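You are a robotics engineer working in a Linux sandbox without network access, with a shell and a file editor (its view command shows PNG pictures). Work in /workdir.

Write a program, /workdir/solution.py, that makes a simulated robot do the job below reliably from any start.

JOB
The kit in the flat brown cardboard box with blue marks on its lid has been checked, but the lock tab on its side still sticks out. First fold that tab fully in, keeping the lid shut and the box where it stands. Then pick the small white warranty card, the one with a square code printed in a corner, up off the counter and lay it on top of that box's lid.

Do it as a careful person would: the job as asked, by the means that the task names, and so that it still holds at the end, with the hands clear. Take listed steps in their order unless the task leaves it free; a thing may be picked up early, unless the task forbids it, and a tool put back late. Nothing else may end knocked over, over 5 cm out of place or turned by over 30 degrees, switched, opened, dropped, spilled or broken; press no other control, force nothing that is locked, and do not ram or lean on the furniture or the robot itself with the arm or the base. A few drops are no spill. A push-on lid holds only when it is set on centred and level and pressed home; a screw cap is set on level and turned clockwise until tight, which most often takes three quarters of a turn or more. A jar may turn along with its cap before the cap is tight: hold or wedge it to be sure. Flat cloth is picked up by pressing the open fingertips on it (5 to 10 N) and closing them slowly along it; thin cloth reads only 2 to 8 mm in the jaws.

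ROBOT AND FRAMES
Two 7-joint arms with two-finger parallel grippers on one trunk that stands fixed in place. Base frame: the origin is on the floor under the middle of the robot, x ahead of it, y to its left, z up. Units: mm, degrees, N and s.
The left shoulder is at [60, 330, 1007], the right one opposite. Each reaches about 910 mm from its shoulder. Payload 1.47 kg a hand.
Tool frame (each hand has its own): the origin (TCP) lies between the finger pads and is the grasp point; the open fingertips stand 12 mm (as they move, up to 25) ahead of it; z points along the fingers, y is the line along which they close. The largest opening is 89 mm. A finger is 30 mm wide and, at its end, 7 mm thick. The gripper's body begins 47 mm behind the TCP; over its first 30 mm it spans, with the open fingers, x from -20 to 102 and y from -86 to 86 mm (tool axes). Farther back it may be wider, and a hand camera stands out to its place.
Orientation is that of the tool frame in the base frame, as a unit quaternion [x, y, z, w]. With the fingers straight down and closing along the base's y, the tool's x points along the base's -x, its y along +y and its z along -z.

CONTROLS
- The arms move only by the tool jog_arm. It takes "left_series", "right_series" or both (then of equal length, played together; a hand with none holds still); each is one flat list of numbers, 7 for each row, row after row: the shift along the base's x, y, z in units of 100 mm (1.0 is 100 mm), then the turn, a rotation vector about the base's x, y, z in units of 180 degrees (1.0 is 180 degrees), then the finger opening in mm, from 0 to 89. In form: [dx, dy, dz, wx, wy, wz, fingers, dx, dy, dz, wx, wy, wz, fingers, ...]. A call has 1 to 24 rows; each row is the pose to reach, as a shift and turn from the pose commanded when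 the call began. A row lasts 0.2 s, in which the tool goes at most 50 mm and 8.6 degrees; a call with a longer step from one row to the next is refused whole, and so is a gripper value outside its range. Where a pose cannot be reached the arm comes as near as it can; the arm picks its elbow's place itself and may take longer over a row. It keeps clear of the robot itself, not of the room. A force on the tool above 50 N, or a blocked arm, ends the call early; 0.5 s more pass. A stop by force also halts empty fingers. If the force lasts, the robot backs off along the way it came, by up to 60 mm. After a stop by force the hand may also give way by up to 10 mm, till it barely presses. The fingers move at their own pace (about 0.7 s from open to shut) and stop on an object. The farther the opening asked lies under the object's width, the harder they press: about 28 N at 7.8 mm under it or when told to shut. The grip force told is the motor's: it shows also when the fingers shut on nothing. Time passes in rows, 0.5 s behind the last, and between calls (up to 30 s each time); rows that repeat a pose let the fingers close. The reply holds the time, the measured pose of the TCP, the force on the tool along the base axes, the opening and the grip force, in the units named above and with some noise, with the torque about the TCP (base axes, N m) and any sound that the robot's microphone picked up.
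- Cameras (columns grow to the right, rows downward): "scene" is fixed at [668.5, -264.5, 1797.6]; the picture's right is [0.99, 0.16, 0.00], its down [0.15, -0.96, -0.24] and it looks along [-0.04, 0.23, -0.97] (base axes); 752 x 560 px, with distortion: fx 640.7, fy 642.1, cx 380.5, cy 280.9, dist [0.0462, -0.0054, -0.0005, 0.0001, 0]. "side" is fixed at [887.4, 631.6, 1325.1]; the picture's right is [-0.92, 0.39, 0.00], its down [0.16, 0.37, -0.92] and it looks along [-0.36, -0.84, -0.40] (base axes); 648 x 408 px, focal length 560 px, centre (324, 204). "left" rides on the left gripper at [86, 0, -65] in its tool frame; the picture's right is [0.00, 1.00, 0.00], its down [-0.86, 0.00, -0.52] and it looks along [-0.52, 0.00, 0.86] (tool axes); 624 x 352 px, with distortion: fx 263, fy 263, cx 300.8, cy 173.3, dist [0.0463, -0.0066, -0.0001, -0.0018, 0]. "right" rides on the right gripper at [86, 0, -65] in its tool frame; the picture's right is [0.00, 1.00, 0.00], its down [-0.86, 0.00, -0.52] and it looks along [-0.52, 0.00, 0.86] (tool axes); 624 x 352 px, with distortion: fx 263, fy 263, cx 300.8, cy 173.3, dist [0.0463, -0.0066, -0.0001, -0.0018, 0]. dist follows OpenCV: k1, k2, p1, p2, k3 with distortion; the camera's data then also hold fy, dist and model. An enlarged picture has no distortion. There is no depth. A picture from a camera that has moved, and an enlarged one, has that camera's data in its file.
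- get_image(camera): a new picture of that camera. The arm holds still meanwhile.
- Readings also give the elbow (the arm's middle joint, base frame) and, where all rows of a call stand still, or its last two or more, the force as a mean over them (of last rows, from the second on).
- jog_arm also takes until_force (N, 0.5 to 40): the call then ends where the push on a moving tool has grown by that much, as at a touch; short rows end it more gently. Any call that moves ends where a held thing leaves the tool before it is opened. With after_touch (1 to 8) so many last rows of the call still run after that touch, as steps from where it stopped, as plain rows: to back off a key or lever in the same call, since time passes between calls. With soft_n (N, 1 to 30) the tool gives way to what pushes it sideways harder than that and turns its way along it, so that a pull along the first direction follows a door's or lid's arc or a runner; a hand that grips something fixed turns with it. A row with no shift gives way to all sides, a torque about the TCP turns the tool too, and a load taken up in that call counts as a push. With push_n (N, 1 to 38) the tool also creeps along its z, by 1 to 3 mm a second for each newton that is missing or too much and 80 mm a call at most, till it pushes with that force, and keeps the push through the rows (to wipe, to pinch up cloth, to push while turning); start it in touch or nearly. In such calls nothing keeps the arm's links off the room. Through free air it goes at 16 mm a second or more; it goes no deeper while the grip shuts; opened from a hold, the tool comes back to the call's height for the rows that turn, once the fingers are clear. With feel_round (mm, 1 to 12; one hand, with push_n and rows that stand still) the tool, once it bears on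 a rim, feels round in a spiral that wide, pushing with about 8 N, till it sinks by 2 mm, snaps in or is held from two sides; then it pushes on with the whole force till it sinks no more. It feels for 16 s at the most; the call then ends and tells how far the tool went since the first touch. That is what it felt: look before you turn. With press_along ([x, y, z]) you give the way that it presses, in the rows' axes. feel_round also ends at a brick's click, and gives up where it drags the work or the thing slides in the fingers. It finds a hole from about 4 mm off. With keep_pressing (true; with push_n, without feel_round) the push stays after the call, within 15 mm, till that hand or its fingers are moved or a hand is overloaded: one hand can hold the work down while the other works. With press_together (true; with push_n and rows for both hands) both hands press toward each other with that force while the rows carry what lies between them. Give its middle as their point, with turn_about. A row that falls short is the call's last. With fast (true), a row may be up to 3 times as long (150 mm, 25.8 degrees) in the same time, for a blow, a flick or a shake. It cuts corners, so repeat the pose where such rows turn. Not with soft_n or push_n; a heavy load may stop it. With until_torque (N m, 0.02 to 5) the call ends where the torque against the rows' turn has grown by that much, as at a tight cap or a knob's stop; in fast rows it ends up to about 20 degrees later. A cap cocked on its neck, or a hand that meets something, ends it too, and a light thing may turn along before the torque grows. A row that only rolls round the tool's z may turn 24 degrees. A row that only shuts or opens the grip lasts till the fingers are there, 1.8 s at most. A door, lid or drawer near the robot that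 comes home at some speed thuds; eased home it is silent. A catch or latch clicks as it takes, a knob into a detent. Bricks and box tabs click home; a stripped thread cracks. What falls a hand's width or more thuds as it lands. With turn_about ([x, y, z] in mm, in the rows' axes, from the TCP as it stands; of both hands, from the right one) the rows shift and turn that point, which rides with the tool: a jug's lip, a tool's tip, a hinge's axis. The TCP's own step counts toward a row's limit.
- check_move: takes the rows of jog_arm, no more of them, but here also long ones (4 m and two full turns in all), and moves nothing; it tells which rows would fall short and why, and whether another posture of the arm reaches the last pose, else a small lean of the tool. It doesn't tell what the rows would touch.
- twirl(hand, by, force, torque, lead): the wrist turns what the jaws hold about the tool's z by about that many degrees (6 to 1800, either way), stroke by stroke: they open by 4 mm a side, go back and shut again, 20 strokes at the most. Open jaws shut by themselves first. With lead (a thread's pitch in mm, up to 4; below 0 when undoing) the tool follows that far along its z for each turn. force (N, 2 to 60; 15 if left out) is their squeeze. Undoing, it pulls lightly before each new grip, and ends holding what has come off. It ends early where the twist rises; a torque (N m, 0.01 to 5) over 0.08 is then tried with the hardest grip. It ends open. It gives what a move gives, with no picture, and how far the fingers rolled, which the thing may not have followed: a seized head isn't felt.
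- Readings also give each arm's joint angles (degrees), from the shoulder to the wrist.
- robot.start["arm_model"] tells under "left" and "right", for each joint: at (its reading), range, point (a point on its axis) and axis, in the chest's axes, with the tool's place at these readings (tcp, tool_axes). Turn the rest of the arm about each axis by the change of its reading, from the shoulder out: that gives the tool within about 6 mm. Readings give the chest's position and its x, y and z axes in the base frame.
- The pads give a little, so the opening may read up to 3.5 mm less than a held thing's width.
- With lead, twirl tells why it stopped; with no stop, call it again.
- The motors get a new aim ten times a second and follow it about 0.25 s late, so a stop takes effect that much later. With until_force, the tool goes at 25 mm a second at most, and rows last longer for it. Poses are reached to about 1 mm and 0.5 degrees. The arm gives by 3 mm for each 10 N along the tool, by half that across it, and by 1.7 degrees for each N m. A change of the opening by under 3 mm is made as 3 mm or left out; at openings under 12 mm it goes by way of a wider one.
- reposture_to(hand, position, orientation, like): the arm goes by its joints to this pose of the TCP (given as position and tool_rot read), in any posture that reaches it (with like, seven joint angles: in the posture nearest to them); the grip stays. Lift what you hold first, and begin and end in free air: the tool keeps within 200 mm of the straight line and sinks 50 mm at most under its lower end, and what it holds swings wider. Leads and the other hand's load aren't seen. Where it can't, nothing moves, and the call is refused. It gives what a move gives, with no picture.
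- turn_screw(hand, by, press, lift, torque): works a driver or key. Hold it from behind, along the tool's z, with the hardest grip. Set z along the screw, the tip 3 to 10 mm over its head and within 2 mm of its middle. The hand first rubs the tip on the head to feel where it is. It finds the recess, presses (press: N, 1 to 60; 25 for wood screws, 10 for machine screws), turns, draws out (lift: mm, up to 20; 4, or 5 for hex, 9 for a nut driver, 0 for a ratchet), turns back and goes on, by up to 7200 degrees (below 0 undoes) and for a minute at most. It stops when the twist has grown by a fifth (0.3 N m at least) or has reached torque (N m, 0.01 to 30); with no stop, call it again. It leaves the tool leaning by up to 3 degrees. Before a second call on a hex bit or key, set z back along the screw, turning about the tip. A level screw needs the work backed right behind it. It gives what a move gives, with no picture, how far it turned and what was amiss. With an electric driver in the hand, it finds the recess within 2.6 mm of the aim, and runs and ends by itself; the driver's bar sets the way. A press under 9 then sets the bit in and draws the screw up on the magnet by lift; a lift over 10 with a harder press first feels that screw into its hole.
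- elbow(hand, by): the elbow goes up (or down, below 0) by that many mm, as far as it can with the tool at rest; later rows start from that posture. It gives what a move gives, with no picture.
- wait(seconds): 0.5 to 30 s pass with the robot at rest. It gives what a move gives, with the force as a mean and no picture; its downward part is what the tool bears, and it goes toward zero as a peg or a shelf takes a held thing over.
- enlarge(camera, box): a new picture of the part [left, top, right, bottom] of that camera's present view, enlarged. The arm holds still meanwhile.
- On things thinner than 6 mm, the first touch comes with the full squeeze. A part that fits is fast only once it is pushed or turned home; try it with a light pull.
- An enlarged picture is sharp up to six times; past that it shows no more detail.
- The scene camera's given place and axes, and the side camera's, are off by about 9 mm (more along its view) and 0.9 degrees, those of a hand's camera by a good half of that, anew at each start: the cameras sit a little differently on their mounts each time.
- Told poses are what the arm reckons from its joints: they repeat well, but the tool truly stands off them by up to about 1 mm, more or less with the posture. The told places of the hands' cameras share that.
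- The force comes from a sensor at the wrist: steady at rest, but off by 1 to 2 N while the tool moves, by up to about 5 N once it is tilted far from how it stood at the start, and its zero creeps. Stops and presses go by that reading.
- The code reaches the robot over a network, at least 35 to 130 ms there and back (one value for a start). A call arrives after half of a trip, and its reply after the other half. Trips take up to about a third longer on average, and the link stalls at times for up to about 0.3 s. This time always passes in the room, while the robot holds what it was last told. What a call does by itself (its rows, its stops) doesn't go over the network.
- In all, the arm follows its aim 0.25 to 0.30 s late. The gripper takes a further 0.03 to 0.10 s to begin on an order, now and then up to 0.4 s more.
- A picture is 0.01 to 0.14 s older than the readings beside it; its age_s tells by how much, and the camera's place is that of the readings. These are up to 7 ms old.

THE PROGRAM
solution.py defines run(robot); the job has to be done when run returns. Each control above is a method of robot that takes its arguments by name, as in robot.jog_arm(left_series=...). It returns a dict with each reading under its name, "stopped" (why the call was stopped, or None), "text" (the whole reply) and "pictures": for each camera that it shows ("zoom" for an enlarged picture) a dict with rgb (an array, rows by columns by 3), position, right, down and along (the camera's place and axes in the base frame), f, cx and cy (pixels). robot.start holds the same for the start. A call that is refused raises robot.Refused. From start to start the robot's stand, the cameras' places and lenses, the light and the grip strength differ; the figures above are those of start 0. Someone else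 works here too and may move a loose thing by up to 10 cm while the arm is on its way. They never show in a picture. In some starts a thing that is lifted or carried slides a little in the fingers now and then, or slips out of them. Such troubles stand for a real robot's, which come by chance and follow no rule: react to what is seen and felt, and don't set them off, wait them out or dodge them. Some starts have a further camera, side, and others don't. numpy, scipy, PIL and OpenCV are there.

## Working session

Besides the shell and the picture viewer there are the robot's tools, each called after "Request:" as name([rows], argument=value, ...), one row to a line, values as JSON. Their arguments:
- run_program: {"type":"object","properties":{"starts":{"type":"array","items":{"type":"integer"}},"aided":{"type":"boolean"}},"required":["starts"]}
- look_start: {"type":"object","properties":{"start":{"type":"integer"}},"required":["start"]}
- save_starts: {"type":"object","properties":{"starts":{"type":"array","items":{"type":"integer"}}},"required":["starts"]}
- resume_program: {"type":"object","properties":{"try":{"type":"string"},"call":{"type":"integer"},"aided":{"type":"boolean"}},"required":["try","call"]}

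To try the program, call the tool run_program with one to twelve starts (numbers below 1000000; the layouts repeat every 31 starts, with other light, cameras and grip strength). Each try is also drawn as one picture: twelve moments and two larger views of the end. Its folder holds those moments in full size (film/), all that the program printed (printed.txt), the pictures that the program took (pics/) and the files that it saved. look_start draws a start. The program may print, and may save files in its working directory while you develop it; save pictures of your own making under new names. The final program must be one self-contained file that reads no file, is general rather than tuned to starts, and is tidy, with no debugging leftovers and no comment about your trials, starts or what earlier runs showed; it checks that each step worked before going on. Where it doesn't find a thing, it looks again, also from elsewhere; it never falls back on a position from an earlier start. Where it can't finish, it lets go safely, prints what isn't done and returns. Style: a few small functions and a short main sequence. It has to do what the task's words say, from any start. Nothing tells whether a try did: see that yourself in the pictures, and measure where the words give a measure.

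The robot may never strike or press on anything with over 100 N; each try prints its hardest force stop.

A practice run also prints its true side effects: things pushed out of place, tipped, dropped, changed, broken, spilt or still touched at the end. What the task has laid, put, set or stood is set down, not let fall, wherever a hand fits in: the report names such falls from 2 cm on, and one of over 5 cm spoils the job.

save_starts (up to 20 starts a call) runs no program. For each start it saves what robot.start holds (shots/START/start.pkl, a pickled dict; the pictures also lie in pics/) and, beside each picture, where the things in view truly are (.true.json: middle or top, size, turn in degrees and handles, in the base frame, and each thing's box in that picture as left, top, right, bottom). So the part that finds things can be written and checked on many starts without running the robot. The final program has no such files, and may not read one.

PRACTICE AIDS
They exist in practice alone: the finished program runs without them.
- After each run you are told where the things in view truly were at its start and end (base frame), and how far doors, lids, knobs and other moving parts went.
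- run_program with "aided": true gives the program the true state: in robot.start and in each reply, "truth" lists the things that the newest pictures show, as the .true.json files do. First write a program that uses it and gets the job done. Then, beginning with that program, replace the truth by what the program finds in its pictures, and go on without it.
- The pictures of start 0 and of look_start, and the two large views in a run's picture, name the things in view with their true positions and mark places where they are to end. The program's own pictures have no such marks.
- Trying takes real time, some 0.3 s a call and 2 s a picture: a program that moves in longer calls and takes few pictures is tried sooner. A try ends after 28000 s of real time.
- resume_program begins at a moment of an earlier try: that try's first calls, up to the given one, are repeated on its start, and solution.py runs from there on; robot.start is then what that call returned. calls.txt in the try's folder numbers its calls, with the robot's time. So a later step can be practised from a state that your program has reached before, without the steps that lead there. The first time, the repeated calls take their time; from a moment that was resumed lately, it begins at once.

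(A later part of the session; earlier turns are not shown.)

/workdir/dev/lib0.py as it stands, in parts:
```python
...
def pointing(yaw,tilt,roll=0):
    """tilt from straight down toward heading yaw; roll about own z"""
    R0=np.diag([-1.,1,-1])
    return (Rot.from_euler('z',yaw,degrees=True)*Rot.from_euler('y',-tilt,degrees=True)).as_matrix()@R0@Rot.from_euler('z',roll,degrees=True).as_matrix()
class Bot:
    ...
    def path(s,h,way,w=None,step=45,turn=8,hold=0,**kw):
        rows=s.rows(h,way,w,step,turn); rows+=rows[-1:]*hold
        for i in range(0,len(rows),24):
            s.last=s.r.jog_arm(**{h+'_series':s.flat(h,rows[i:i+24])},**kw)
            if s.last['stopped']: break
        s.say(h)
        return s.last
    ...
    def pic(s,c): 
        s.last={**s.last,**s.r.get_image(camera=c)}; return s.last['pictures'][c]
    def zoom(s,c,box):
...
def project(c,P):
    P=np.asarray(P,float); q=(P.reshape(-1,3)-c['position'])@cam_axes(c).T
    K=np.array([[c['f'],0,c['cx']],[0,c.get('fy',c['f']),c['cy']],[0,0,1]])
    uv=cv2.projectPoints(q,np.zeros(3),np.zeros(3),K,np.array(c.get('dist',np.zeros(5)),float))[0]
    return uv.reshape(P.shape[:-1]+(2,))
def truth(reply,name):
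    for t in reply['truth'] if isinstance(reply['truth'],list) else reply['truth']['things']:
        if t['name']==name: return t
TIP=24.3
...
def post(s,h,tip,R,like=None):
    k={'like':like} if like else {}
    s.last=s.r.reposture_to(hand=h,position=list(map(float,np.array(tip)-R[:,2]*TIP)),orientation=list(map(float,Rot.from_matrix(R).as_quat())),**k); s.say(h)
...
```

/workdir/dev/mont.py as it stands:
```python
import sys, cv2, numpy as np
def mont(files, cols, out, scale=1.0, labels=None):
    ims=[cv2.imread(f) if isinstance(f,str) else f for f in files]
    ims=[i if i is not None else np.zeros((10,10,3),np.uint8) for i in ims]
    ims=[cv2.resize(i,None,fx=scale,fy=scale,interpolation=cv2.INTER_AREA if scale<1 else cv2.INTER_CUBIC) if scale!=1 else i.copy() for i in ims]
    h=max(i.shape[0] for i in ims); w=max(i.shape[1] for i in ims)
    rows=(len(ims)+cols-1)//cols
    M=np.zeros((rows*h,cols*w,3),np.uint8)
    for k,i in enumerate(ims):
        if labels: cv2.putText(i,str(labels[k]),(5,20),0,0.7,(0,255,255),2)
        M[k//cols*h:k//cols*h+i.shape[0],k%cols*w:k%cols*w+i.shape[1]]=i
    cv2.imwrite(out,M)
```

View /workdir/view/a.png

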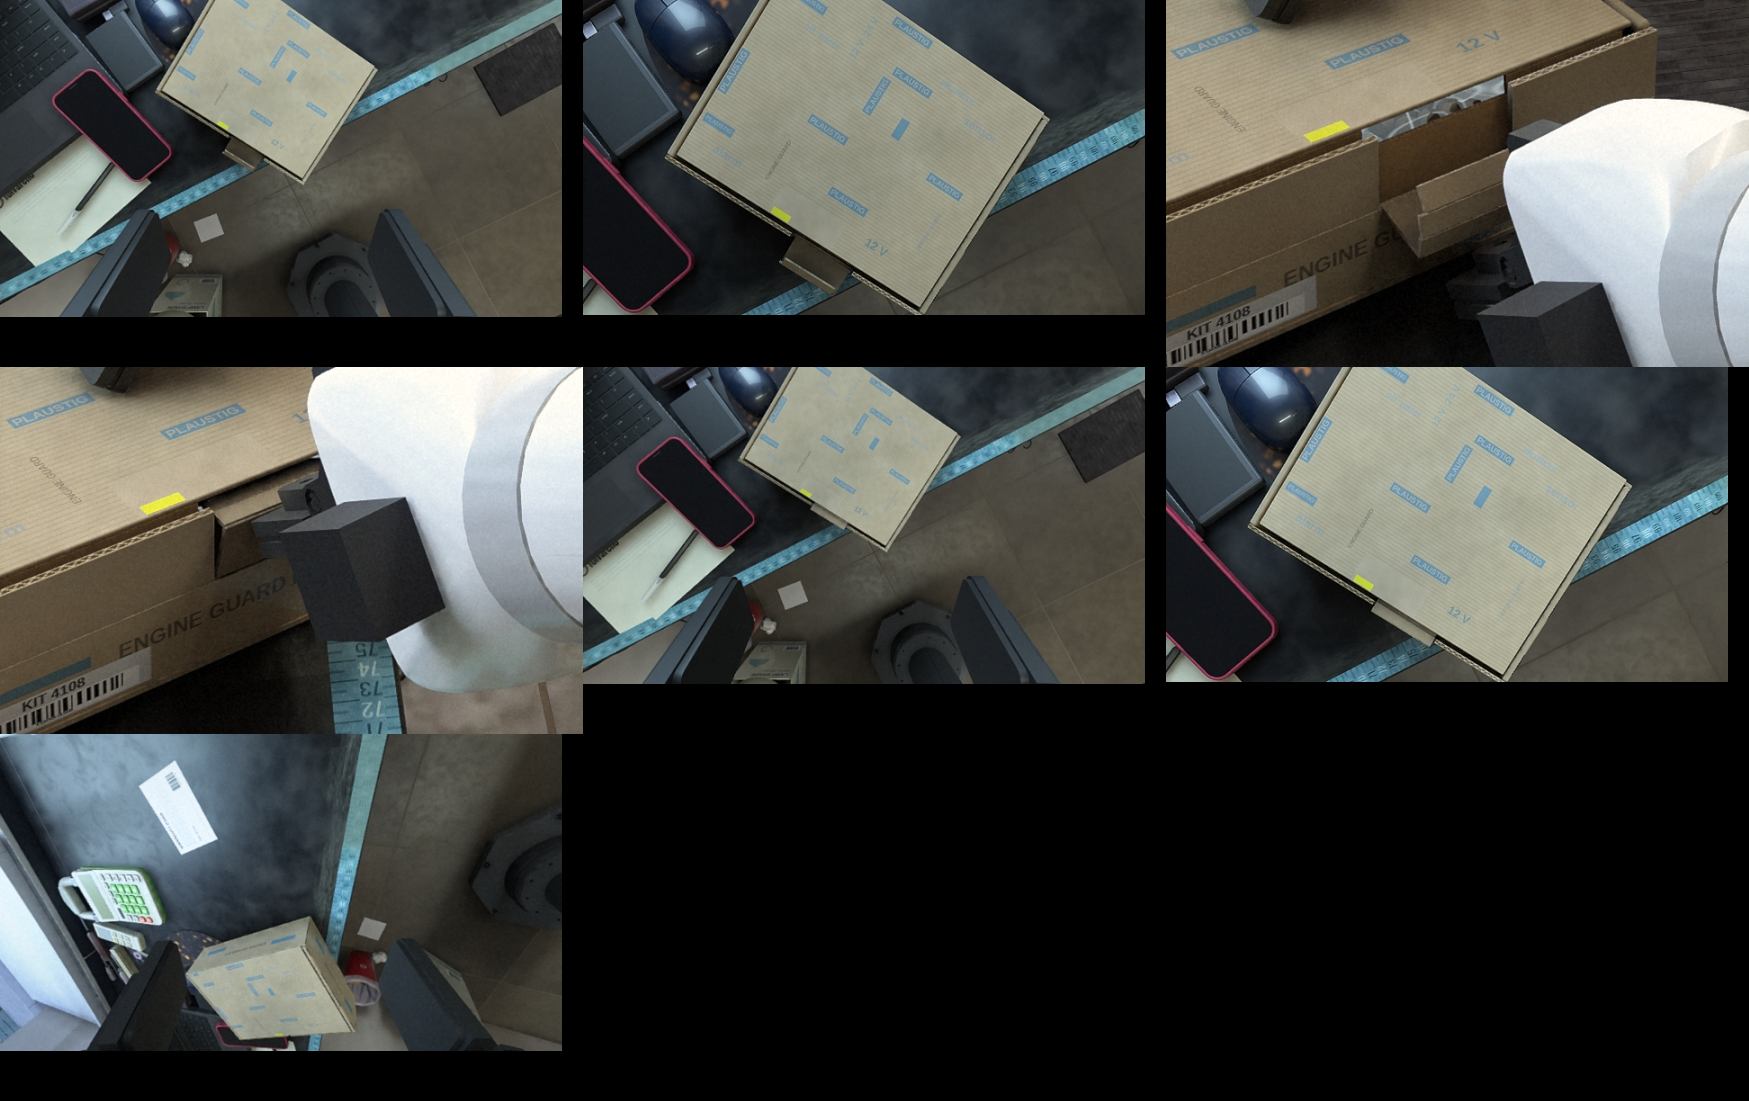

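```bash
cd /workdir; cat > dev/e5.py <<'E'
def run(robot):
    b=Bot(robot); h='right'
    def cardnow(c='right'):
        b.pic(c); t=truth(b.last,'warranty card'); print('CARD',t and (t['centre'],t['own_corners'],t.get('lies_open'))); return t
    def zoom(P,half=70):
        cam=b.pic('side'); u,v=project(cam,P); hv=half*408/648; u=np.clip(u,half,648-half); v=np.clip(v,hv,408-hv); b.zoom('side',[u-half,v-hv,u+half,v+hv])
    card=cardnow(); lid=truth(b.last,'box lid'); C=np.array(lid['centre']); edge=C[0]-97
    c=np.array(card['centre'])
    R=pointing(-15,48,-90)
    b.go(h,c+[-15,0,60],R,w=0); cardnow()
    b.go(h,c+[-15,0,15],R); b.go(h,c+[-15,0,-10],R,step=3,until_force=2); z=b.tip(h)[2]
    R2=pointing(15,48,-90)
    b.go(h,[edge+80,-310,z],R2,step=12,turn=4,push_n=4,press_along=[0,0,-1])
    b.go(h,b.tip(h)+[0,0,50],R2); card=cardnow(); c=np.array(card['centre'])
    R=pointing(-16,48,-90)
    b.go(h,c+[15,0,15],R); b.go(h,c+[15,0,-10],R,step=3,until_force=2)
    R2=pointing(17,48,-90)
    b.go(h,[edge+18+15,-310,z],R2,step=6,turn=4,push_n=4,press_along=[0,0,-1])
    b.go(h,b.tip(h)+[0,0,50],R2); card=cardnow(); c=np.array(card['centre'])
    R=pointing(0,90,-90)
    b.go(h,[edge-70,c[1],900],pointing(0,60,-90),w=30); cardnow()
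    b.go(h,[edge-70,c[1],801],R); cardnow()
    b.go(h,[edge-8,c[1],801],R,step=10); cardnow()
    b.go(h,[edge-8,c[1],801],R,w=0,hold=3); cardnow(); print(b.last['right_grip_force'])
    b.go(h,[edge,c[1],830],R,step=15); 
    b.go(h,[edge+20,c[1],915],R,step=25); cardnow(); zoom(b.tip(h))
    u=np.array([.857,.515,0]); R=pointing(31,70,-90)
    b.go(h,C-u*30+[0,0,60],R,step=25); cardnow(); zoom(b.tip(h))
    b.go(h,C-u*30+[0,0,-5],R,step=3,until_force=2); cardnow(); zoom(b.tip(h))
    t=b.tip(h)
    b.go(h,t+[0,0,7],R,w=12,hold=3); cardnow(); zoom(t)
    b.go(h,t+[0,0,7]-R[:,2]*60,R,step=8); cardnow(); zoom(t)
E
cat dev/lib0.py dev/e5.py > solution.py
```

```text
(no output)
```

Request:
resume_program(try="runs/008_start2", call=31, aided=true)

```text
start 2: the program ran to its end; ended at 93 s after 42 calls; force stops 0; side effects: warranty is still touched; picture: runs/009_start2/film.png
truly, at the start (base frame, mm): lock tab middle [719.0, 33.0, 838.0], turned to 90.0 degrees (shut 0.0, open 150.0); warranty card middle [940.0, -300.0, 800.0], its own corners [[883.0, -270.0, 800.0], [930.0, -364.0, 800.0], [997.0, -330.0, 800.0], [950.0, -236.0, 800.0]], 100% lying open; box lid middle [787.0, -48.0, 870.0], turned to -0.0 degrees (shut 0.0, open 125.0); right dust flap middle [702.0, -98.0, 844.0], turned to 0.6 degrees (shut -11.0, open 85.0); bag of steel fittings middle [743.0, -80.0, 819.0]
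truly, at the end (base frame, mm): lock tab middle [726.0, 17.0, 855.0], turned to 0.3 degrees (shut 0.0, open 150.0); warranty card middle [731.0, -74.0, 898.0], its own corners [[725.0, -132.0, 925.0], [790.0, -70.0, 871.0], [737.0, -17.0, 869.0], [674.0, -77.0, 928.0]], 92% lying open; box lid middle [787.0, -47.0, 870.0], turned to -0.0 degrees (shut 0.0, open 125.0); right dust flap middle [701.0, -97.0, 844.0], turned to 0.6 degrees (shut -11.0, open 85.0); bag of steel fittings middle [742.0, -80.0, 816.0]; cardboard box middle [787.0, -44.0, 839.0], turned -149.0 degrees; tuck flap middle [747.0, 25.0, 844.0], turned to 0.5 degrees (shut -17.0, open 90.0); fitting guide middle [828.0, -29.0, 840.0], its own corners [[835.0, 62.0, 842.0], [745.0, 8.0, 835.0], [822.0, -119.0, 836.0], [911.0, -65.0, 845.0]], 100% lying open; left dust flap middle [874.0, 5.0, 859.0], turned to 0.6 degrees (shut -11.0, open 85.0); mouse pad middle [928.0, -2.0, 806.0], turned -94.0 degrees; computer mouse middle [950.0, 38.0, 821.0], turned -76.0 degrees; mouse menu button middle [972.0, 27.0, 824.0], slid to -0.0 (shut 0.0, open 1.0); mobile phone middle [838.0, 173.0, 817.0], turned -77.0 degrees; mouse main button middle [965.0, 58.0, 824.0], slid to -0.0 (shut 0.0, open 1.0); scroll wheel middle [975.0, 44.0, 825.0], turned to -0.0 degrees (shut 0.0, open 360.0); portable drive middle [934.0, 114.0, 805.0], turned -82.0 degrees
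truly, parts that move: lock tab turns from 0 (shut) to 150 (open) degrees: 90 at the start, 0.3 to 90 on the way, 0.3 at the end; box lid turns from 0 (shut) to 125 (open) degrees: -0 at the start, -0 to -0 on the way, -0 at the end; right dust flap turns from -11 (shut) to 85 (open) degrees: 0.6 at the start, 0.6 to 0.6 on the way, 0.6 at the end; tuck flap turns from -17 (shut) to 90 (open) degrees: 0.5 at the start, 0.5 to 0.5 on the way, 0.5 at the end; left dust flap turns from -11 (shut) to 85 (open) degrees: 0.6 at the start, 0.6 to 0.6 on the way, 0.6 at the end; mouse main button slides from 0 (shut) to 1 (open) mm: -0 at the start, -0 to -0 on the way, -0 at the end; mouse menu button slides from 0 (shut) to 1 (open) mm: -0 at the start, -0 to -0 on the way, -0 at the end; scroll wheel turns from 0 (shut) to 360 (open) degrees: -0 at the start, -0 to -0 on the way, -0 at the end
[657.0, -356.0, 799.0], [762.0, -356.0, 800.0], [762.0, -281.0, 800.0], [657.0, -281.0, 799.0]], 1.0)
r 72.1 tip [ 620.9 -318.2  899.7] F [-0.2, -0.1, -0.2] w 30.0 q [ -1  14   4 150   2 -44  89] wr [ 348 -319  970] []
CARD ([709.0, -318.0, 800.0], [[657.0, -356.0, 799.0], [762.0, -356.0, 800.0], [762.0, -281.0, 800.0], [657.0, -281.0, 799.0]], 1.0)
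r 74.1 tip [ 619.8 -318.6  801.9] F [0.6, -0.8, 0.1] w 30.0 q [ 40  78 -36 129  26 -94 132] wr [ 348 -368  745] []
CARD ([709.0, -318.0, 800.0], [[657.0, -356.0, 799.0], [762.0, -356.0, 800.0], [762.0, -281.0, 800.0], [657.0, -281.0, 799.0]], 1.0)
r 76.3 tip [ 682.3 -317.8  800.7] F [0.0, -0.7, -0.4] w 30.0 q [ 38  80 -38 118  23 -86 130] wr [ 411 -366  741] []
CARD ([709.0, -318.0, 800.0], [[657.0, -356.0, 799.0], [762.0, -356.0, 800.0], [762.0, -281.0, 800.0], [657.0, -281.0, 799.0]], 1.0)
r 78.0 tip [ 682.  -317.8  800.6] F [0.0, -0.5, -0.4] w 1.6 q [ 38  80 -38 118  23 -86 130] wr [ 411 -366  742] []
CARD ([709.0, -318.0, 800.0], [[657.0, -355.0, 800.0], [762.0, -355.0, 800.0], [762.0, -280.0, 800.0], [657.0, -281.0, 800.0]], 1.0)
28.2
r 79.4 tip [ 689.6 -318.   830. ] F [0.2, -0.4, -0.6] w 1.6 q [ 38  75 -40 120  20 -84 130] wr [ 418 -366  771] []
r 81.0 tip [ 709.9 -317.5  914.7] F [0.0, -0.1, -0.1] w 1.6 q [ 42  63 -48 125  11 -78 130] wr [ 439 -368  857] []
CARD ([737.0, -318.0, 910.0], [[685.0, -356.0, 915.0], [788.0, -355.0, 899.0], [788.0, -280.0, 899.0], [684.0, -281.0, 915.0]], 1.0)
r 84.2 tip [761.5 -63.  930.4] F [-0.1, -0.4, -0.7] w 1.6 q [ 43  51 -45 100 -37 -51 143] wr [ 561 -255  979] []
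CARD ([782.0, -51.0, 917.0], [[761.0, -107.0, 939.0], [839.0, -59.0, 890.0], [801.0, 5.0, 890.0], [722.0, -43.0, 939.0]], 0.95)
r 88.3 tip [761.8 -62.9 891.3] F [-0.1, -1.0, 0.0] w 1.6 q [ 42  56 -44 100 -31 -54 140] wr [ 559 -253  938] ['stopped in row 15 (right hand): the force on the tool changed by as mu']
CARD ([784.0, -49.0, 885.0], [[761.0, -108.0, 899.0], [848.0, -55.0, 875.0], [809.0, 9.0, 874.0], [722.0, -43.0, 899.0]], 1.0)
r 90.1 tip [760.9 -63.2 897.6] F [0.1, -0.5, -0.4] w 11.6 q [ 42  55 -44 100 -33 -53 141] wr [ 559 -253  946] []
CARD ([783.0, -50.0, 886.0], [[759.0, -108.0, 901.0], [846.0, -55.0, 876.0], [807.0, 9.0, 874.0], [720.0, -44.0, 901.0]], 1.0)
r 92.8 tip [713.3 -91.7 919.1] F [0.2, -0.4, -0.5] w 11.6 q [ 47  48 -48 115 -33 -59 136] wr [ 508 -279  961] []
CARD ([731.0, -74.0, 898.0], [[725.0, -132.0, 925.0], [790.0, -70.0, 871.0], [737.0, -17.0, 869.0], [674.0, -77.0, 928.0]], 0.92)
```

```bash
cd /workdir; head -20 runs/009_start2/printed.txt | cut -c1-170; python3 - <<'E'
import sys,glob; sys.path.insert(0,'dev')
from mont import *
f=sorted(glob.glob('runs/009_start2/pics/*.png'))
f=[x for x in f if 'zoom' in x or 'right' in x]
print([x[-13:] for x in f])
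mont(f[2:],4,'view/a.png',0.7)
E
```

```text
CARD ([940.0, -300.0, 800.0], [[883.0, -270.0, 800.0], [930.0, -364.0, 800.0], [997.0, -330.0, 800.0], [950.0, -236.0, 800.0]], 1.0)
r 54.0 tip [ 924.2 -299.9  858. ] F [-0.2, 0.0, -0.9] w 0.0 q [ 18  65 -26  57   4  16 117] wr [ 677 -270  989] []
CARD ([940.0, -300.0, 800.0], [[883.0, -270.0, 800.0], [930.0, -364.0, 800.0], [997.0, -330.0, 800.0], [950.0, -236.0, 800.0]], 1.0)
r 55.2 tip [ 925.7 -300.5  815.6] F [-0.4, -0.2, -0.6] w 0.0 q [ 17  71 -27  55   5  14 118] wr [ 679 -272  948] []
r 57.3 tip [ 926. -300.  805.] F [0.0, -0.2, 0.8] w 0.0 q [ 17  72 -27  54   5  13 119] wr [ 679 -272  936] ['stopped in row 7 (right hand): the force on the tool changed
r 60.8 tip [ 770.2 -309.   804.9] F [0.6, -0.4, 4.4] w 0.0 q [-23  44  21 110 -23 -17  87] wr [ 525 -371  928] []
r 62.6 tip [ 769.8 -311.2  850.4] F [-0.3, -0.2, -0.5] w 0.0 q [-28  38  26 111 -24 -10  87] wr [ 526 -373  977] []
CARD ([783.0, -301.0, 800.0], [[718.0, -303.0, 800.0], [806.0, -361.0, 800.0], [847.0, -298.0, 800.0], [759.0, -240.0, 800.0]], 1.0)
r 64.3 tip [ 797.5 -302.7  815.5] F [-0.6, -1.3, -0.6] w 0.0 q [ 34  49 -32 102  19  -8 107] wr [ 551 -256  944] []
r 66.1 tip [ 798.8 -300.4  804.7] F [-0.4, 0.1, 0.6] w 0.0 q [ 34  51 -32 101  20  -9 108] wr [ 552 -254  932] ['stopped in row 6 (right hand): the force on the tool chan
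r 69.6 tip [ 723.4 -310.1  804.8] F [0.6, -0.5, 4.0] w 0.0 q [-23  38  16 119 -34 -23  96] wr [ 484 -392  927] []
r 70.7 tip [ 721.6 -309.6  850.7] F [-0.4, -0.5, -0.5] w 0.0 q [-32  32  26 120 -39 -14 100] wr [ 486 -395  980] []
CARD ([709.0, -318.0, 800.0], [[657.0, -356.0, 799.0], [762.0, -356.0, 800.0], [762.0, -281.0, 800.0], [657.0, -281.0, 799.0]], 1.0)
r 72.1 tip [ 620.9 -318.2  899.7] F [-0.2, -0.1, -0.2] w 30.0 q [ -1  14   4 150   2 -44  89] wr [ 348 -319  970] []
CARD ([709.0, -318.0, 800.0], [[657.0, -356.0, 799.0], [762.0, -356.0, 800.0], [762.0, -281.0, 800.0], [657.0, -281.0, 799.0]], 1.0)
r 74.1 tip [ 619.8 -318.6  801.9] F [0.6, -0.8, 0.1] w 30.0 q [ 40  78 -36 129  26 -94 132] wr [ 348 -368  745] []
CARD ([709.0, -318.0, 800.0], [[657.0, -356.0, 799.0], [762.0, -356.0, 800.0], [762.0, -281.0, 800.0], [657.0, -281.0, 799.0]], 1.0)
r 76.3 tip [ 682.3 -317.8  800.7] F [0.0, -0.7, -0.4] w 30.0 q [ 38  80 -38 118  23 -86 130] wr [ 411 -366  741] []
CARD ([709.0, -318.0, 800.0], [[657.0, -356.0, 799.0], [762.0, -356.0, 800.0], [762.0, -281.0, 800.0], [657.0, -281.0, 799.0]], 1.0)
r 78.0 tip [ 682.  -317.8  800.6] F [0.0, -0.5, -0.4] w 1.6 q [ 38  80 -38 118  23 -86 130] wr [ 411 -366  742] []
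['041_right.png', '044_right.png', '050_right.png', '056_right.png', '059_right.png', '061_right.png', '063_right.png', '066_right.png', '069_right.png', '/071_zoom.png', '074_right.png', '/076_zoom.png', '078_right.png', '/080_zoom.png', '083_right.png', '/085_zoom.png', '087_right.png', '/089_zoom.png']
```

View /workdir/view/a.png

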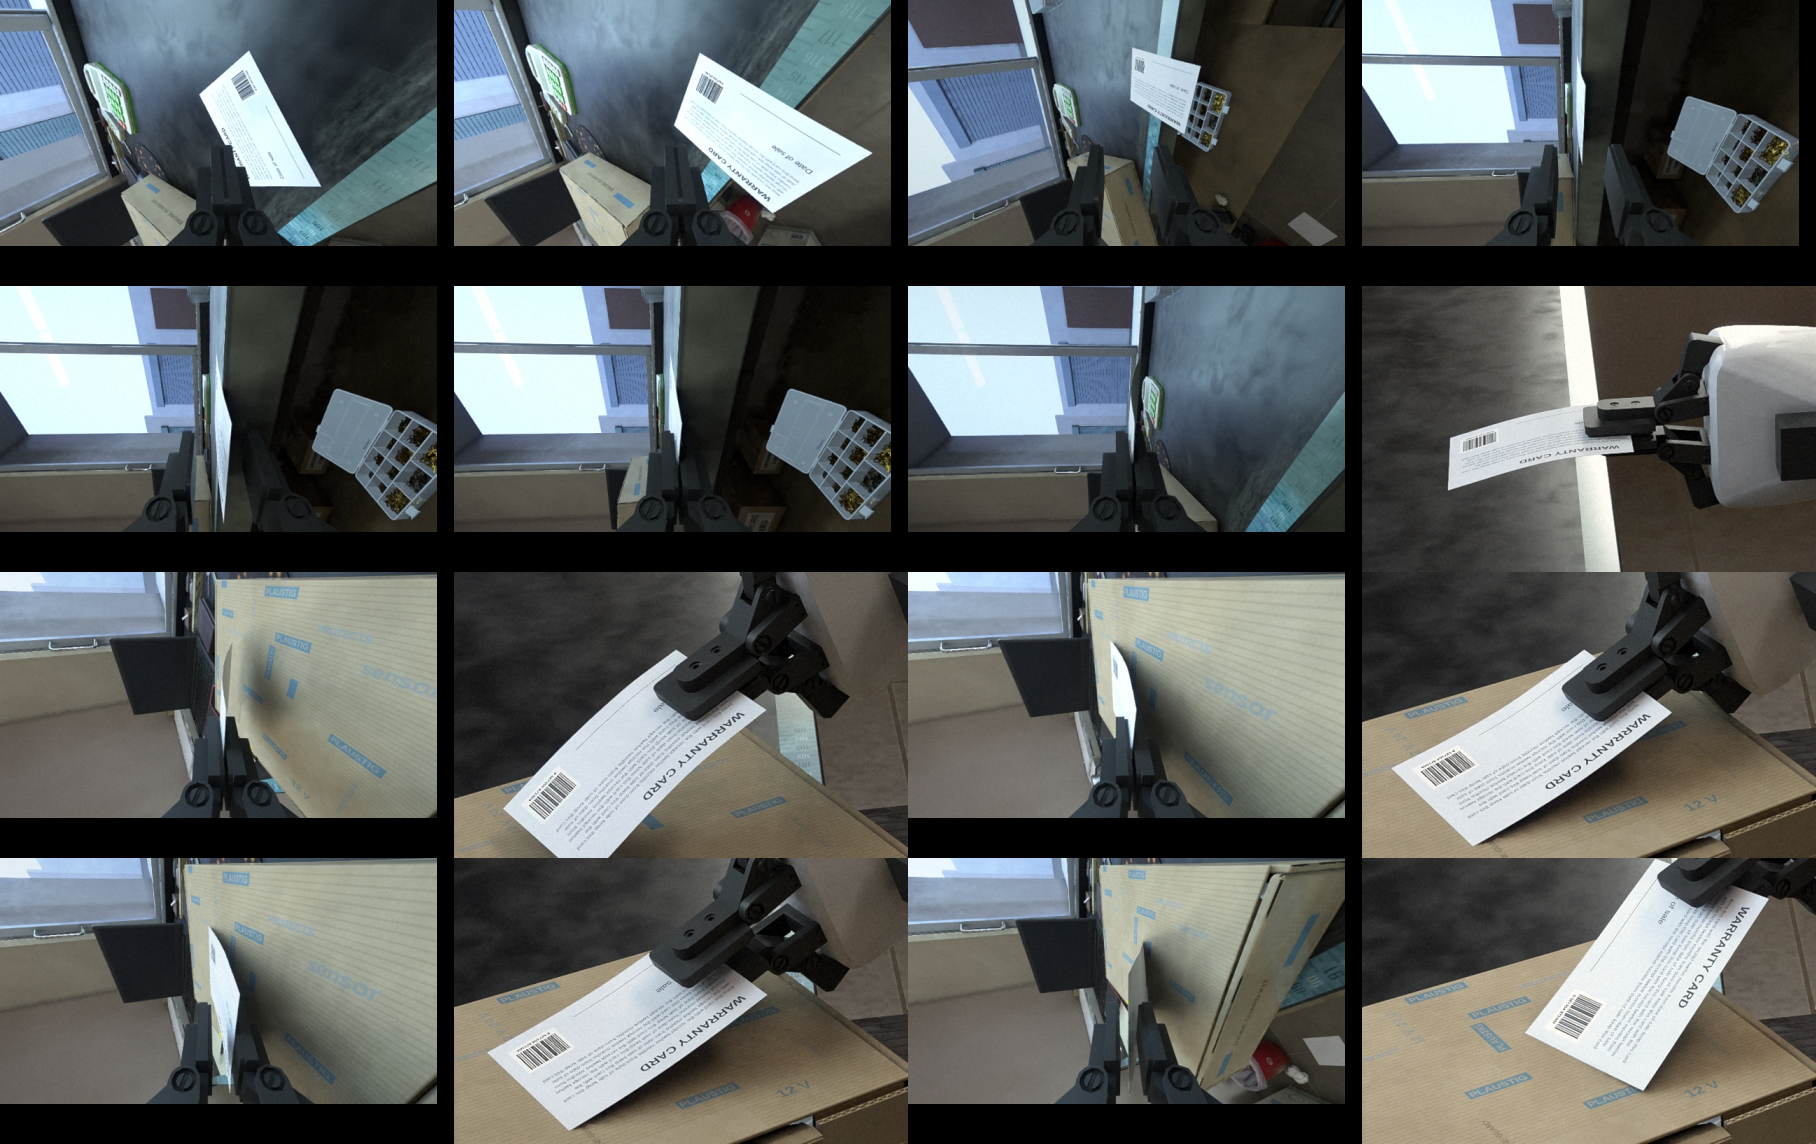

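```bash
cd /workdir; tail -22 runs/009_start2/calls.txt | head -10; cat > dev/e6.py <<'E'
def run(robot):
    b=Bot(robot); h='right'; b.w[h]=0
    def cardnow(c='right'):
        b.pic(c); t=truth(b.last,'warranty card'); print('CARD',t and (t['centre'],t['own_corners'],t.get('lies_open'))); return t
    def zoom(P,half=70):
        cam=b.pic('side'); u,v=project(cam,P); hv=half*408/648; u=np.clip(u,half,648-half); v=np.clip(v,hv,408-hv); b.zoom('side',[u-half,v-hv,u+half,v+hv])
    C=np.array([787,-48,870.])
    u=np.array([.94,.342,0]); R=pointing(20,68,-90)
    b.go(h,C-u*20+[0,0,60],R,step=25)
    b.go(h,C-u*24+[0,0,32],R,step=10); cardnow()
    R=pointing(20,42,-90)
    b.go(h,C-u*30+[0,0,20],R,step=10,turn=5); cardnow(); zoom(b.tip(h))
    b.go(h,C-u*30+[0,0,-8],R,step=2,until_force=2); cardnow(); zoom(b.tip(h))
    t=b.tip(h); up=R[:,1]*np.sign(R[2,1])
    b.go(h,t+[0,0,2]+up*8,R,w=0)
    b.go(h,t+[0,0,2]+up*8,R,w=16,hold=2); cardnow(); zoom(t)
    b.go(h,t+[0,0,2]+up*8-u*20,R,step=6); cardnow(); zoom(t)
    b.go(h,t+[0,0,2]+up*8-u*45,R,step=6); cardnow(); zoom(t)
    b.go(h,t+[0,0,80]-u*80,R); cardnow(); zoom(t)
E
cat dev/lib0.py dev/e6.py > solution.py
```

```text
52 78.1 s get_image
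53 79.4 s jog_arm
54 81.0 s jog_arm
55 81.1 s get_image
56 81.2 s get_image
57 81.3 s enlarge
58 84.2 s jog_arm
59 84.4 s get_image
60 84.5 s get_image
61 84.6 s enlarge
```

Request:
resume_program(try="runs/009_start2", call=54, aided=true)

```text
start 2: the program ran to its end; ended at 100 s after 28 calls; force stops 0; side effects: none; picture: runs/010_start2/film.png
truly, at the start (base frame, mm): lock tab middle [719.0, 33.0, 838.0], turned to 90.0 degrees (shut 0.0, open 150.0); warranty card middle [940.0, -300.0, 800.0], its own corners [[883.0, -270.0, 800.0], [930.0, -364.0, 800.0], [997.0, -330.0, 800.0], [950.0, -236.0, 800.0]], 100% lying open; box lid middle [787.0, -48.0, 870.0], turned to -0.0 degrees (shut 0.0, open 125.0); right dust flap middle [702.0, -98.0, 844.0], turned to 0.6 degrees (shut -11.0, open 85.0); bag of steel fittings middle [743.0, -80.0, 819.0]
truly, at the end (base frame, mm): lock tab middle [726.0, 17.0, 855.0], turned to 0.3 degrees (shut 0.0, open 150.0); warranty card middle [796.0, -45.0, 872.0], its own corners [[759.0, -97.0, 868.0], [857.0, -62.0, 877.0], [832.0, 8.0, 876.0], [734.0, -27.0, 868.0]], 100% lying open; box lid middle [787.0, -47.0, 870.0], turned to -0.0 degrees (shut 0.0, open 125.0); right dust flap middle [701.0, -97.0, 844.0], turned to 0.6 degrees (shut -11.0, open 85.0); bag of steel fittings middle [742.0, -80.0, 816.0]; tuck flap middle [747.0, 25.0, 844.0], turned to 0.5 degrees (shut -17.0, open 90.0); cardboard box middle [787.0, -44.0, 839.0], turned -149.0 degrees; left dust flap middle [874.0, 5.0, 859.0], turned to 0.6 degrees (shut -11.0, open 85.0); mouse pad middle [928.0, -2.0, 806.0], turned -94.0 degrees; phone side button middle [871.0, 142.0, 821.0], slid to -0.0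 (shut 0.0, open 1.0); computer mouse middle [950.0, 38.0, 821.0], turned -76.0 degrees; mobile phone middle [838.0, 173.0, 817.0], turned -77.0 degrees; mouse menu button middle [972.0, 27.0, 824.0], slid to -0.0 (shut 0.0, open 1.0); mouse main button middle [965.0, 58.0, 824.0], slid to -0.0 (shut 0.0, open 1.0); scroll wheel middle [975.0, 44.0, 825.0], turned to -0.0 degrees (shut 0.0, open 360.0); portable drive middle [934.0, 114.0, 805.0], turned -82.0 degrees
truly, parts that move: lock tab turns from 0 (shut) to 150 (open) degrees: 90 at the start, 0.3 to 90 on the way, 0.3 at the end; box lid turns from 0 (shut) to 125 (open) degrees: -0 at the start, -0 to -0 on the way, -0 at the end; right dust flap turns from -11 (shut) to 85 (open) degrees: 0.6 at the start, 0.6 to 0.6 on the way, 0.6 at the end; tuck flap turns from -17 (shut) to 90 (open) degrees: 0.5 at the start, 0.5 to 0.5 on the way, 0.5 at the end; left dust flap turns from -11 (shut) to 85 (open) degrees: 0.6 at the start, 0.6 to 0.6 on the way, 0.6 at the end; left catch turns from 0 (shut) to 110 (open) degrees: 0 at the start, 0 to 0 on the way, 0 at the end; calculator equals key slides from 0 (shut) to 2 (open) mm: -0 at the start, -0 to -0 on the way, -0 at the end; calculator plus key slides from 0 (shut) to 2 (open) mm: -0 at the start, -0 to -0 on the way, -0 at the end
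r 83.8 tip [769.1 -55.6 930.3] F [-0.2, -0.9, -0.3] w 1.6 q [ 49  47 -42 105 -22 -37 134] wr [ 531 -198  981] []
r 85.3 tip [764.  -55.9 901.9] F [-0.3, 0.0, -0.2] w 1.6 q [ 50  50 -42 106 -17 -40 133] wr [ 525 -197  950] []
CARD ([788.0, -47.0, 892.0], [[755.0, -99.0, 911.0], [847.0, -65.0, 876.0], [821.0, 5.0, 875.0], [729.0, -29.0, 911.0]], 1.0)
r 88.1 tip [758.2 -57.2 889.5] F [-0.3, -0.4, -0.1] w 1.6 q [  2  37  20  95 -46  10 126] wr [ 561 -178 1051] []
CARD ([782.0, -49.0, 883.0], [[754.0, -99.0, 907.0], [842.0, -66.0, 875.0], [816.0, 4.0, 874.0], [728.0, -29.0, 907.0]], 0.97)
r 91.4 tip [758.3 -58.1 872.8] F [-0.4, -0.4, 0.3] w 1.6 q [  3  39  18  95 -48   8 128] wr [ 563 -180 1034] ['stopped in row 11 (right hand): the force on the tool changed by as mu']
CARD ([784.0, -49.0, 875.0], [[753.0, -100.0, 889.0], [845.0, -66.0, 875.0], [819.0, 4.0, 874.0], [727.0, -30.0, 890.0]], 1.0)
r 92.8 tip [763.9 -56.4 879.8] F [-0.3, -0.3, -0.3] w 1.6 q [  3  39  18  94 -46  10 127] wr [ 566 -176 1040] []
r 94.1 tip [763.7 -55.9 880.3] F [-0.3, -0.4, -0.2] w 16.4 q [  3  39  19  94 -46  10 126] wr [ 566 -176 1041] []
CARD ([796.0, -45.0, 881.0], [[760.0, -98.0, 888.0], [858.0, -62.0, 877.0], [832.0, 8.0, 876.0], [734.0, -27.0, 888.0]], 1.0)
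r 96.0 tip [745.1 -62.9 880.3] F [0.1, -0.3, -0.2] w 16.4 q [  4  35  16  99 -48   7 129] wr [ 550 -184 1042] []
CARD ([796.0, -45.0, 872.0], [[759.0, -97.0, 868.0], [857.0, -62.0, 877.0], [832.0, 8.0, 876.0], [734.0, -27.0, 868.0]], 1.0)
r 98.2 tip [721.5 -71.4 879.9] F [-0.2, -0.3, -0.5] w 16.4 q [  4  31  14 105 -49   4 131] wr [ 529 -197 1043] []
CARD ([796.0, -45.0, 872.0], [[759.0, -97.0, 868.0], [857.0, -62.0, 877.0], [832.0, 8.0, 876.0], [734.0, -27.0, 868.0]], 1.0)
r 99.8 tip [683.2 -85.8 952.8] F [-0.1, 0.3, 0.3] w 16.4 q [ -7  17  28 115 -37   9 121] wr [ 480 -200 1111] []
CARD ([796.0, -45.0, 872.0], [[759.0, -97.0, 868.0], [857.0, -62.0, 877.0], [832.0, 8.0, 876.0], [734.0, -27.0, 868.0]], 1.0)
```

```bash
cd /workdir; cat > dev/e7.py <<'E'
def run(robot):
    b=Bot(robot)
    lid=truth(robot.start,'box lid'); card=truth(robot.start,'warranty card'); C=np.array(lid['centre']); c=np.array(card['centre']); edge=C[0]-97
    out={'C':C,'card':card,'edge':edge}
    Rl=pointing(-27,38,180); cam=C+[-80,41,310]
    b.go('left',[430,250,1080],pointing(0,0,0))
    b.post('left',cam-Rl@[86,0,-65-TIP],Rl,[0,20,20,90,0,45,0])
    out['box']=b.pic('left'); out['boxz']=b.zoom('left',[95,0,505,231])
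    b.go('left',[420,250,1100],pointing(0,10,180))
    Rr=pointing(0,20,-90); cam=np.array([min(c[0]-80,690),c[1]-130,1070])
    b.post('right',cam-Rr@[86,0,-65-TIP],Rr,[0,20,0,90,0,50,90])
    out['cardpic']=b.pic('right')
    b.go('right',[edge-55,-300,900],pointing(0,60,-90),w=34)
    b.go('right',[edge-55,-300,801],pointing(0,80,-90))
    b.go('right',[edge+10,-300,801],pointing(0,80,-90),step=4,until_force=2)
    b.go('right',[edge-55,-300,801],pointing(0,80,-90))
    pickle.dump(out,open('views.pkl','wb'))
E
cat dev/lib0.py dev/e7.py > solution.py
cat > dev/vis.py <<'E'
import numpy as np, cv2
from collections import namedtuple
UP = np.array([0.0, 0.0, 1.0])
BOX = np.array([202.0, 168.0])
CARD = np.array([105.0, 75.0])
Patch = namedtuple("Patch", "centre along across size fit")

def lens(pic):
    matrix = np.array([[pic["f"], 0, pic["cx"]], [0, pic.get("fy", pic["f"]), pic["cy"]], [0, 0, 1]])
    return matrix, np.array(pic.get("dist", np.zeros(5)), float), np.array([pic["right"], pic["down"], pic["along"]])

def rays(pic, pixels):
    matrix, dist, axes = lens(pic)
    flat = cv2.undistortPoints(np.array(pixels, float).reshape(-1, 1, 2), matrix, dist)[:, 0]
    return np.c_[flat, np.ones(len(flat))] @ axes

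def pixels(pic, points):
    matrix, dist, axes = lens(pic)
    local = (np.reshape(points, (-1, 3)) - pic["position"]) @ axes.T
    flat = cv2.projectPoints(local, np.zeros(3), np.zeros(3), matrix, dist)[0]
    return flat.reshape(np.shape(points)[:-1] + (2,))

def sample(pic, origin, along, across, columns, rows):
    grid = origin + np.multiply.outer(columns, along)[None] + np.multiply.outer(rows, across)[:, None]
    return cv2.remap(pic["rgb"].astype(np.float32), pixels(pic, grid).astype(np.float32), None, cv2.INTER_LINEAR, borderValue=(np.nan,) * 3)

def fit_rectangle(pic, contour, size, height=None):
    ray = rays(pic, contour)
    if ray[:, 2].max() > -0.2:
        return None
    points = ray[:, :2] / -ray[:, 2:] * 1000
    middle, (a, b), angle = cv2.minAreaRect(points.astype(np.float32))
    angle = np.radians(angle if a > b else angle + 90)
    axes = np.array([[np.cos(angle), np.sin(angle)], [-np.sin(angle), np.cos(angle)]])
    local = (points - middle) @ axes.T
    sides = np.c_[local, -local]
    nearest = np.argmax(sides - sides.max(0), axis=1)
    if len(set(nearest)) < 4:
        return None
    reach = np.array([np.median(sides[nearest == k, k]) for k in range(4)])
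    seen = reach[:2] + reach[2:]
    if seen.min() <= 0: return None
    scale = np.sqrt(size.prod() / seen.prod()) if height is None else (pic["position"][2] - height) / 1000
    stray = np.abs((sides - reach).max(1)).mean() * scale
    centre = np.r_[middle + (reach[:2] - reach[2:]) / 2 @ axes, -1000] * scale + pic["position"]
    return Patch(centre, np.r_[axes[0], 0], np.r_[axes[1], 0], seen * scale, stray + np.abs(seen * scale - size).max() / 4)

def rectangles(pic, measure, levels, size, height=None):
    found = []
    for level in levels:
        mask = cv2.morphologyEx((measure > level).astype(np.uint8), cv2.MORPH_OPEN, np.ones((3, 3)))
        for contour in cv2.findContours(mask, cv2.RETR_EXTERNAL, cv2.CHAIN_APPROX_NONE)[0]:
            if cv2.contourArea(contour) > 500:
                patch = fit_rectangle(pic, contour, size, height)
                if patch: found.append(patch)
    return sorted(found, key=lambda p: p.fit)

def face(pic, patch):
    half = patch.size * 0.46
    return sample(pic, patch.centre, patch.along, patch.across, np.arange(-half[0], half[0], 1.5), np.arange(-half[1], half[1], 1.5))

def warmth(rgb):
    return rgb[..., :2].mean(-1) - rgb[..., 2]

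def blue_share(pic, patch):
    w = warmth(face(pic, patch))
    return np.mean(w < 0.3 * np.median(w))

def code_dark(pic, patch):
    g = face(pic, patch).mean(-1)
    d = cv2.blur(1 - g / np.median(g), (9, 9))
    y, x = np.unravel_index(np.nanargmax(np.nan_to_num(d)), d.shape)
    return d[y, x], x / d.shape[1], y / d.shape[0]
E
cat > dev/t1.py <<'E'
import sys,os,pickle,json,time; sys.path.insert(0,'dev')
from vis import *
np.set_printoptions(precision=1,suppress=True)
for s in sorted(map(int,os.listdir('shots'))):
    pic=pickle.load(open(f'shots/{s}/start.pkl','rb'))['pictures']['scene']
    T={x['name']:x for x in json.load(open(f'shots/{s}/pics/000_scene.true.json'))['things']}
    rgb=cv2.GaussianBlur(pic['rgb'].astype(np.float32),(0,0),0.8)
    t=time.time()
    B=[p for p in rectangles(pic,warmth(rgb),range(12,100,5),BOX) if p.fit<8 and 400<p.centre[2]<1200]
    K=[p for p in rectangles(pic,rgb.min(-1),range(90,250,12),CARD) if p.fit<4 and 400<p.centre[2]<1200]
    o=f'{s:5d} '
    p=B[0]; o+=f"box {p.centre-T['box lid']['centre']} fit {p.fit:.1f} blue {blue_share(pic,p):.3f} others {[(round(q.fit,1),round(blue_share(pic,q),2)) for q in B if np.linalg.norm((q.centre-p.centre)[:2])>60][:2]}"
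    p=K[0]; o+=f" | card {p.centre-T['warranty card']['centre']} fit {p.fit:.1f} code {np.array(code_dark(pic,p))*100} others {[(round(q.fit,1),int(q.centre[2])) for q in K if np.linalg.norm((q.centre-p.centre)[:2])>60][:2]}"
    print(o.replace('np.float64',''))
print(time.time()-t)
E
python3 dev/t1.py
```

```text
    0 box [ -6.1 -15.3  33.7] fit 2.6 blue 0.056 others [] | card [ 28.7 119.6 339.5] fit 0.3 code [19.6 86.2 50. ] others [((0.4), 801), ((0.4), 797)]
    1 box [-22.1  21.6  56.8] fit 2.9 blue 0.056 others [] | card [-24.3  -2.3   3.4] fit 0.4 code [23.  15.4 74.5] others [((0.5), 1197), ((0.5), 1193)]
    2 box [ 10.3 -10.4  47.6] fit 3.7 blue 0.059 others [] | card [ 11.1 -11.6  28.9] fit 0.3 code [23.1 15.4 76.1] others []
    3 box [-11.7 -10.   -2.2] fit 3.1 blue 0.048 others [] | card [-12.2 -11.8  -9.4] fit 0.3 code [21.5 15.4 76.1] others [((0.4), 1138), ((0.4), 1135)]
    4 box [18.  -5.9 34.7] fit 2.9 blue 0.058 others [] | card [ 5.4 -3.8 -3.1] fit 0.3 code [28.4 15.4 76.1] others []
    5 box [ 6.7 14.9 -5.9] fit 4.6 blue 0.053 others [] | card [10.7 13.3 -8.1] fit 0.3 code [35.2 15.4 76.1] others []
    6 box [ -8.   -6.1 -27.4] fit 3.5 blue 0.048 others [] | card [ 5.6  0.5 42.5] fit 0.4 code [35.3 16.9 74.5] others [((1.9), 685), ((2.3), 767)]
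    7 box [ 10.5 -22.2  71. ] fit 2.1 blue 0.041 others [] | card [8.6 6.3 4.2] fit 0.4 code [26.3 15.4 76.1] others [((0.4), 1141), ((0.4), 1145)]
    8 box [14.7 -5.3 39.3] fit 3.7 blue 0.051 others [] | card [10.1 -6.5 44.4] fit 0.4 code [15.  16.9 74.5] others []
    9 box [ -1.8 -11.2  24.1] fit 3.6 blue 0.064 others [] | card [ -9.2 -14.2 -11.6] fit 0.4 code [19.9 15.4 76.1] others []
   10 box [-5.3 20.4 -3.7] fit 2.6 blue 0.057 others [] | card [ -9.6  12.2 -32.7] fit 0.2 code [37.1 15.4 76.1] others []
   11 box [ 10.  -15.7  27.2] fit 5.8 blue 0.065 others [] | card [ 71.7  94.4 360.5] fit 0.4 code [24.5 86.2 80.9] others [((0.5), 827), ((0.5), 812)]
   12 box [ -1.9 -24.1  23.7] fit 3.3 blue 0.037 others [] | card [ -2.1 -25.   22.7] fit 0.4 code [22.4 15.4 76.1] others [((2.2), 529), ((3.1), 485)]
   13 box [ 16.3 -35.7 111.8] fit 2.4 blue 0.042 others [((4.4), (0.0))] | card [ 4.1  3.5 19.8] fit 0.4 code [31.7 15.4 76.1] others [((3.6), 421), ((3.6), 401)]
   14 box [-12.6 -14.5 -46.2] fit 2.9 blue 0.049 others [] | card [-8.1 -7.8 -3.8] fit 0.3 code [33.1 15.4 76.1] others [((3.7), 1135)]
   15 box [-6.1  3.9 15.7] fit 4.2 blue 0.048 others [] | card [ 28.6 165.3 347.6] fit 0.5 code [21.9 86.2 26.1] others [((0.5), 775), ((0.5), 769)]
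   16 box [ -5.6 -23.1  63.8] fit 3.1 blue 0.072 others [] | card [ 76.3 102.  328.2] fit 0.4 code [21.5 86.2 66. ] others [((0.4), 808), ((0.4), 803)]
   17 box [-12.  -15.  -12.1] fit 4.3 blue 0.044 others [] | card [ -9.  -13.4 -20.9] fit 0.4 code [36.9 15.4 74.5] others [((1.1), 1125), ((1.2), 1128)]
   18 box [ -2.7 -10.9  21. ] fit 3.5 blue 0.045 others [] | card [-6.2 -6.9 -3.6] fit 0.4 code [37.6 15.4 74.5] others [((2.6), 1124), ((2.7), 1121)]
   19 box [  2.1 -15.    6. ] fit 2.8 blue 0.042 others [] | card [  0.3 -16.9  13.8] fit 0.3 code [41.7 15.4 74.5] others [((2.3), 640), ((2.8), 655)]
   20 box [-15.6  -0.  -30.5] fit 3.2 blue 0.049 others [] | card [-6.5  2.4 -3.1] fit 0.4 code [35.5 15.4 74.5] others [((3.7), 421)]
   21 box [ 22.4 -22.3   3.4] fit 3.8 blue 0.040 others [((6.5), (0.0))] | card [ 26.  -20.7  -9.5] fit 0.5 code [41.  15.4 74.5] others [((0.6), 1141), ((0.6), 1137)]
   22 box [ 4.6 -5.7 24.9] fit 3.4 blue 0.088 others [] | card [-5.2 -7.9 -6. ] fit 0.3 code [30.2 15.4 76.1] others []
   23 box [-5.5 -4.4 35.9] fit 2.8 blue 0.059 others [] | card [-17.3  -6.4 -14.1] fit 0.4 code [25.2 15.4 74.5] others []
   24 box [ 27.1 -21.8 -24.4] fit 4.0 blue 0.045 others [((7.4), (0.0))] | card [ 18.9 -30.2  22.1] fit 0.3 code [33.8 15.4 74.5] others [((2.0), 1146), ((2.0), 1144)]
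   25 box [10.1  2.3  4.8] fit 3.5 blue 0.039 others [] | card [10.8  2.   1.6] fit 0.3 code [38.1 15.4 76.1] others []
   26 box [15.7 -2.8  2.7] fit 4.0 blue 0.059 others [] | card [10.9 -6.4 -0.3] fit 0.4 code [24.3 15.4 74.5] others [((0.5), 1152), ((0.5), 1155)]
   27 box [ 4.4  1.9 20.9] fit 2.9 blue 0.054 others [] | card [-3.8  5.5 -8. ] fit 0.3 code [27.5 15.4 74.5] others [((3.9), 419)]
   28 box [-0.1 -0.2 -1.8] fit 3.6 blue 0.056 others [] | card [  3.3  -1.8 -18. ] fit 0.3 code [18.9 15.4 76.1] others []
   29 box [-3.4 -4.  42.2] fit 2.9 blue 0.048 others [] | card [-6.7  9.1 -2.4] fit 0.4 code [35.8 15.4 76.1] others [((1.4), 1135), ((1.4), 1140)]
   30 box [-16.9 -10.8 -26.9] fit 2.9 blue 0.037 others [] | card [-22.   -1.6  19.8] fit 0.3 code [39.1 15.4 76.1] others [((0.4), 1159), ((0.5), 1152)]
   31 box [-10.    2.4  24.3] fit 2.9 blue 0.047 others [] | card [-13.4   9.1 -21.2] fit 0.4 code [27.5 15.4 74.5] others []
   32 box [7.4 9.2 5.5] fit 4.5 blue 0.062 others [] | card [ 7.8  4.9 -6.2] fit 0.4 code [30.7 15.4 74.5] others []
   62 box [-11.7 -14.8 -27.8] fit 4.1 blue 0.053 others [] | card [ -5.7 -10.4   6.7] fit 0.4 code [34.5 15.4 74.5] others []
  100 box [ 19.1 -29.4  31.8] fit 3.0 blue 0.055 others [] | card [ 16.3 -24.9  10.4] fit 0.3 code [32.5 15.4 74.5] others [((3.8), 1156)]
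 1234 box [-2.9  2.1 -0.6] fit 2.8 blue 0.051 others [] | card [-8.  -1.5 -3.2] fit 0.3 code [39.8 15.4 74.5] others []
99999 box [-16.7   2.2  -9.4] fit 3.0 blue 0.047 others [] | card [-17.5  -6.9 -35.8] fit 0.4 code [33.7 15.4 74.5] others []
0.04789900779724121
```

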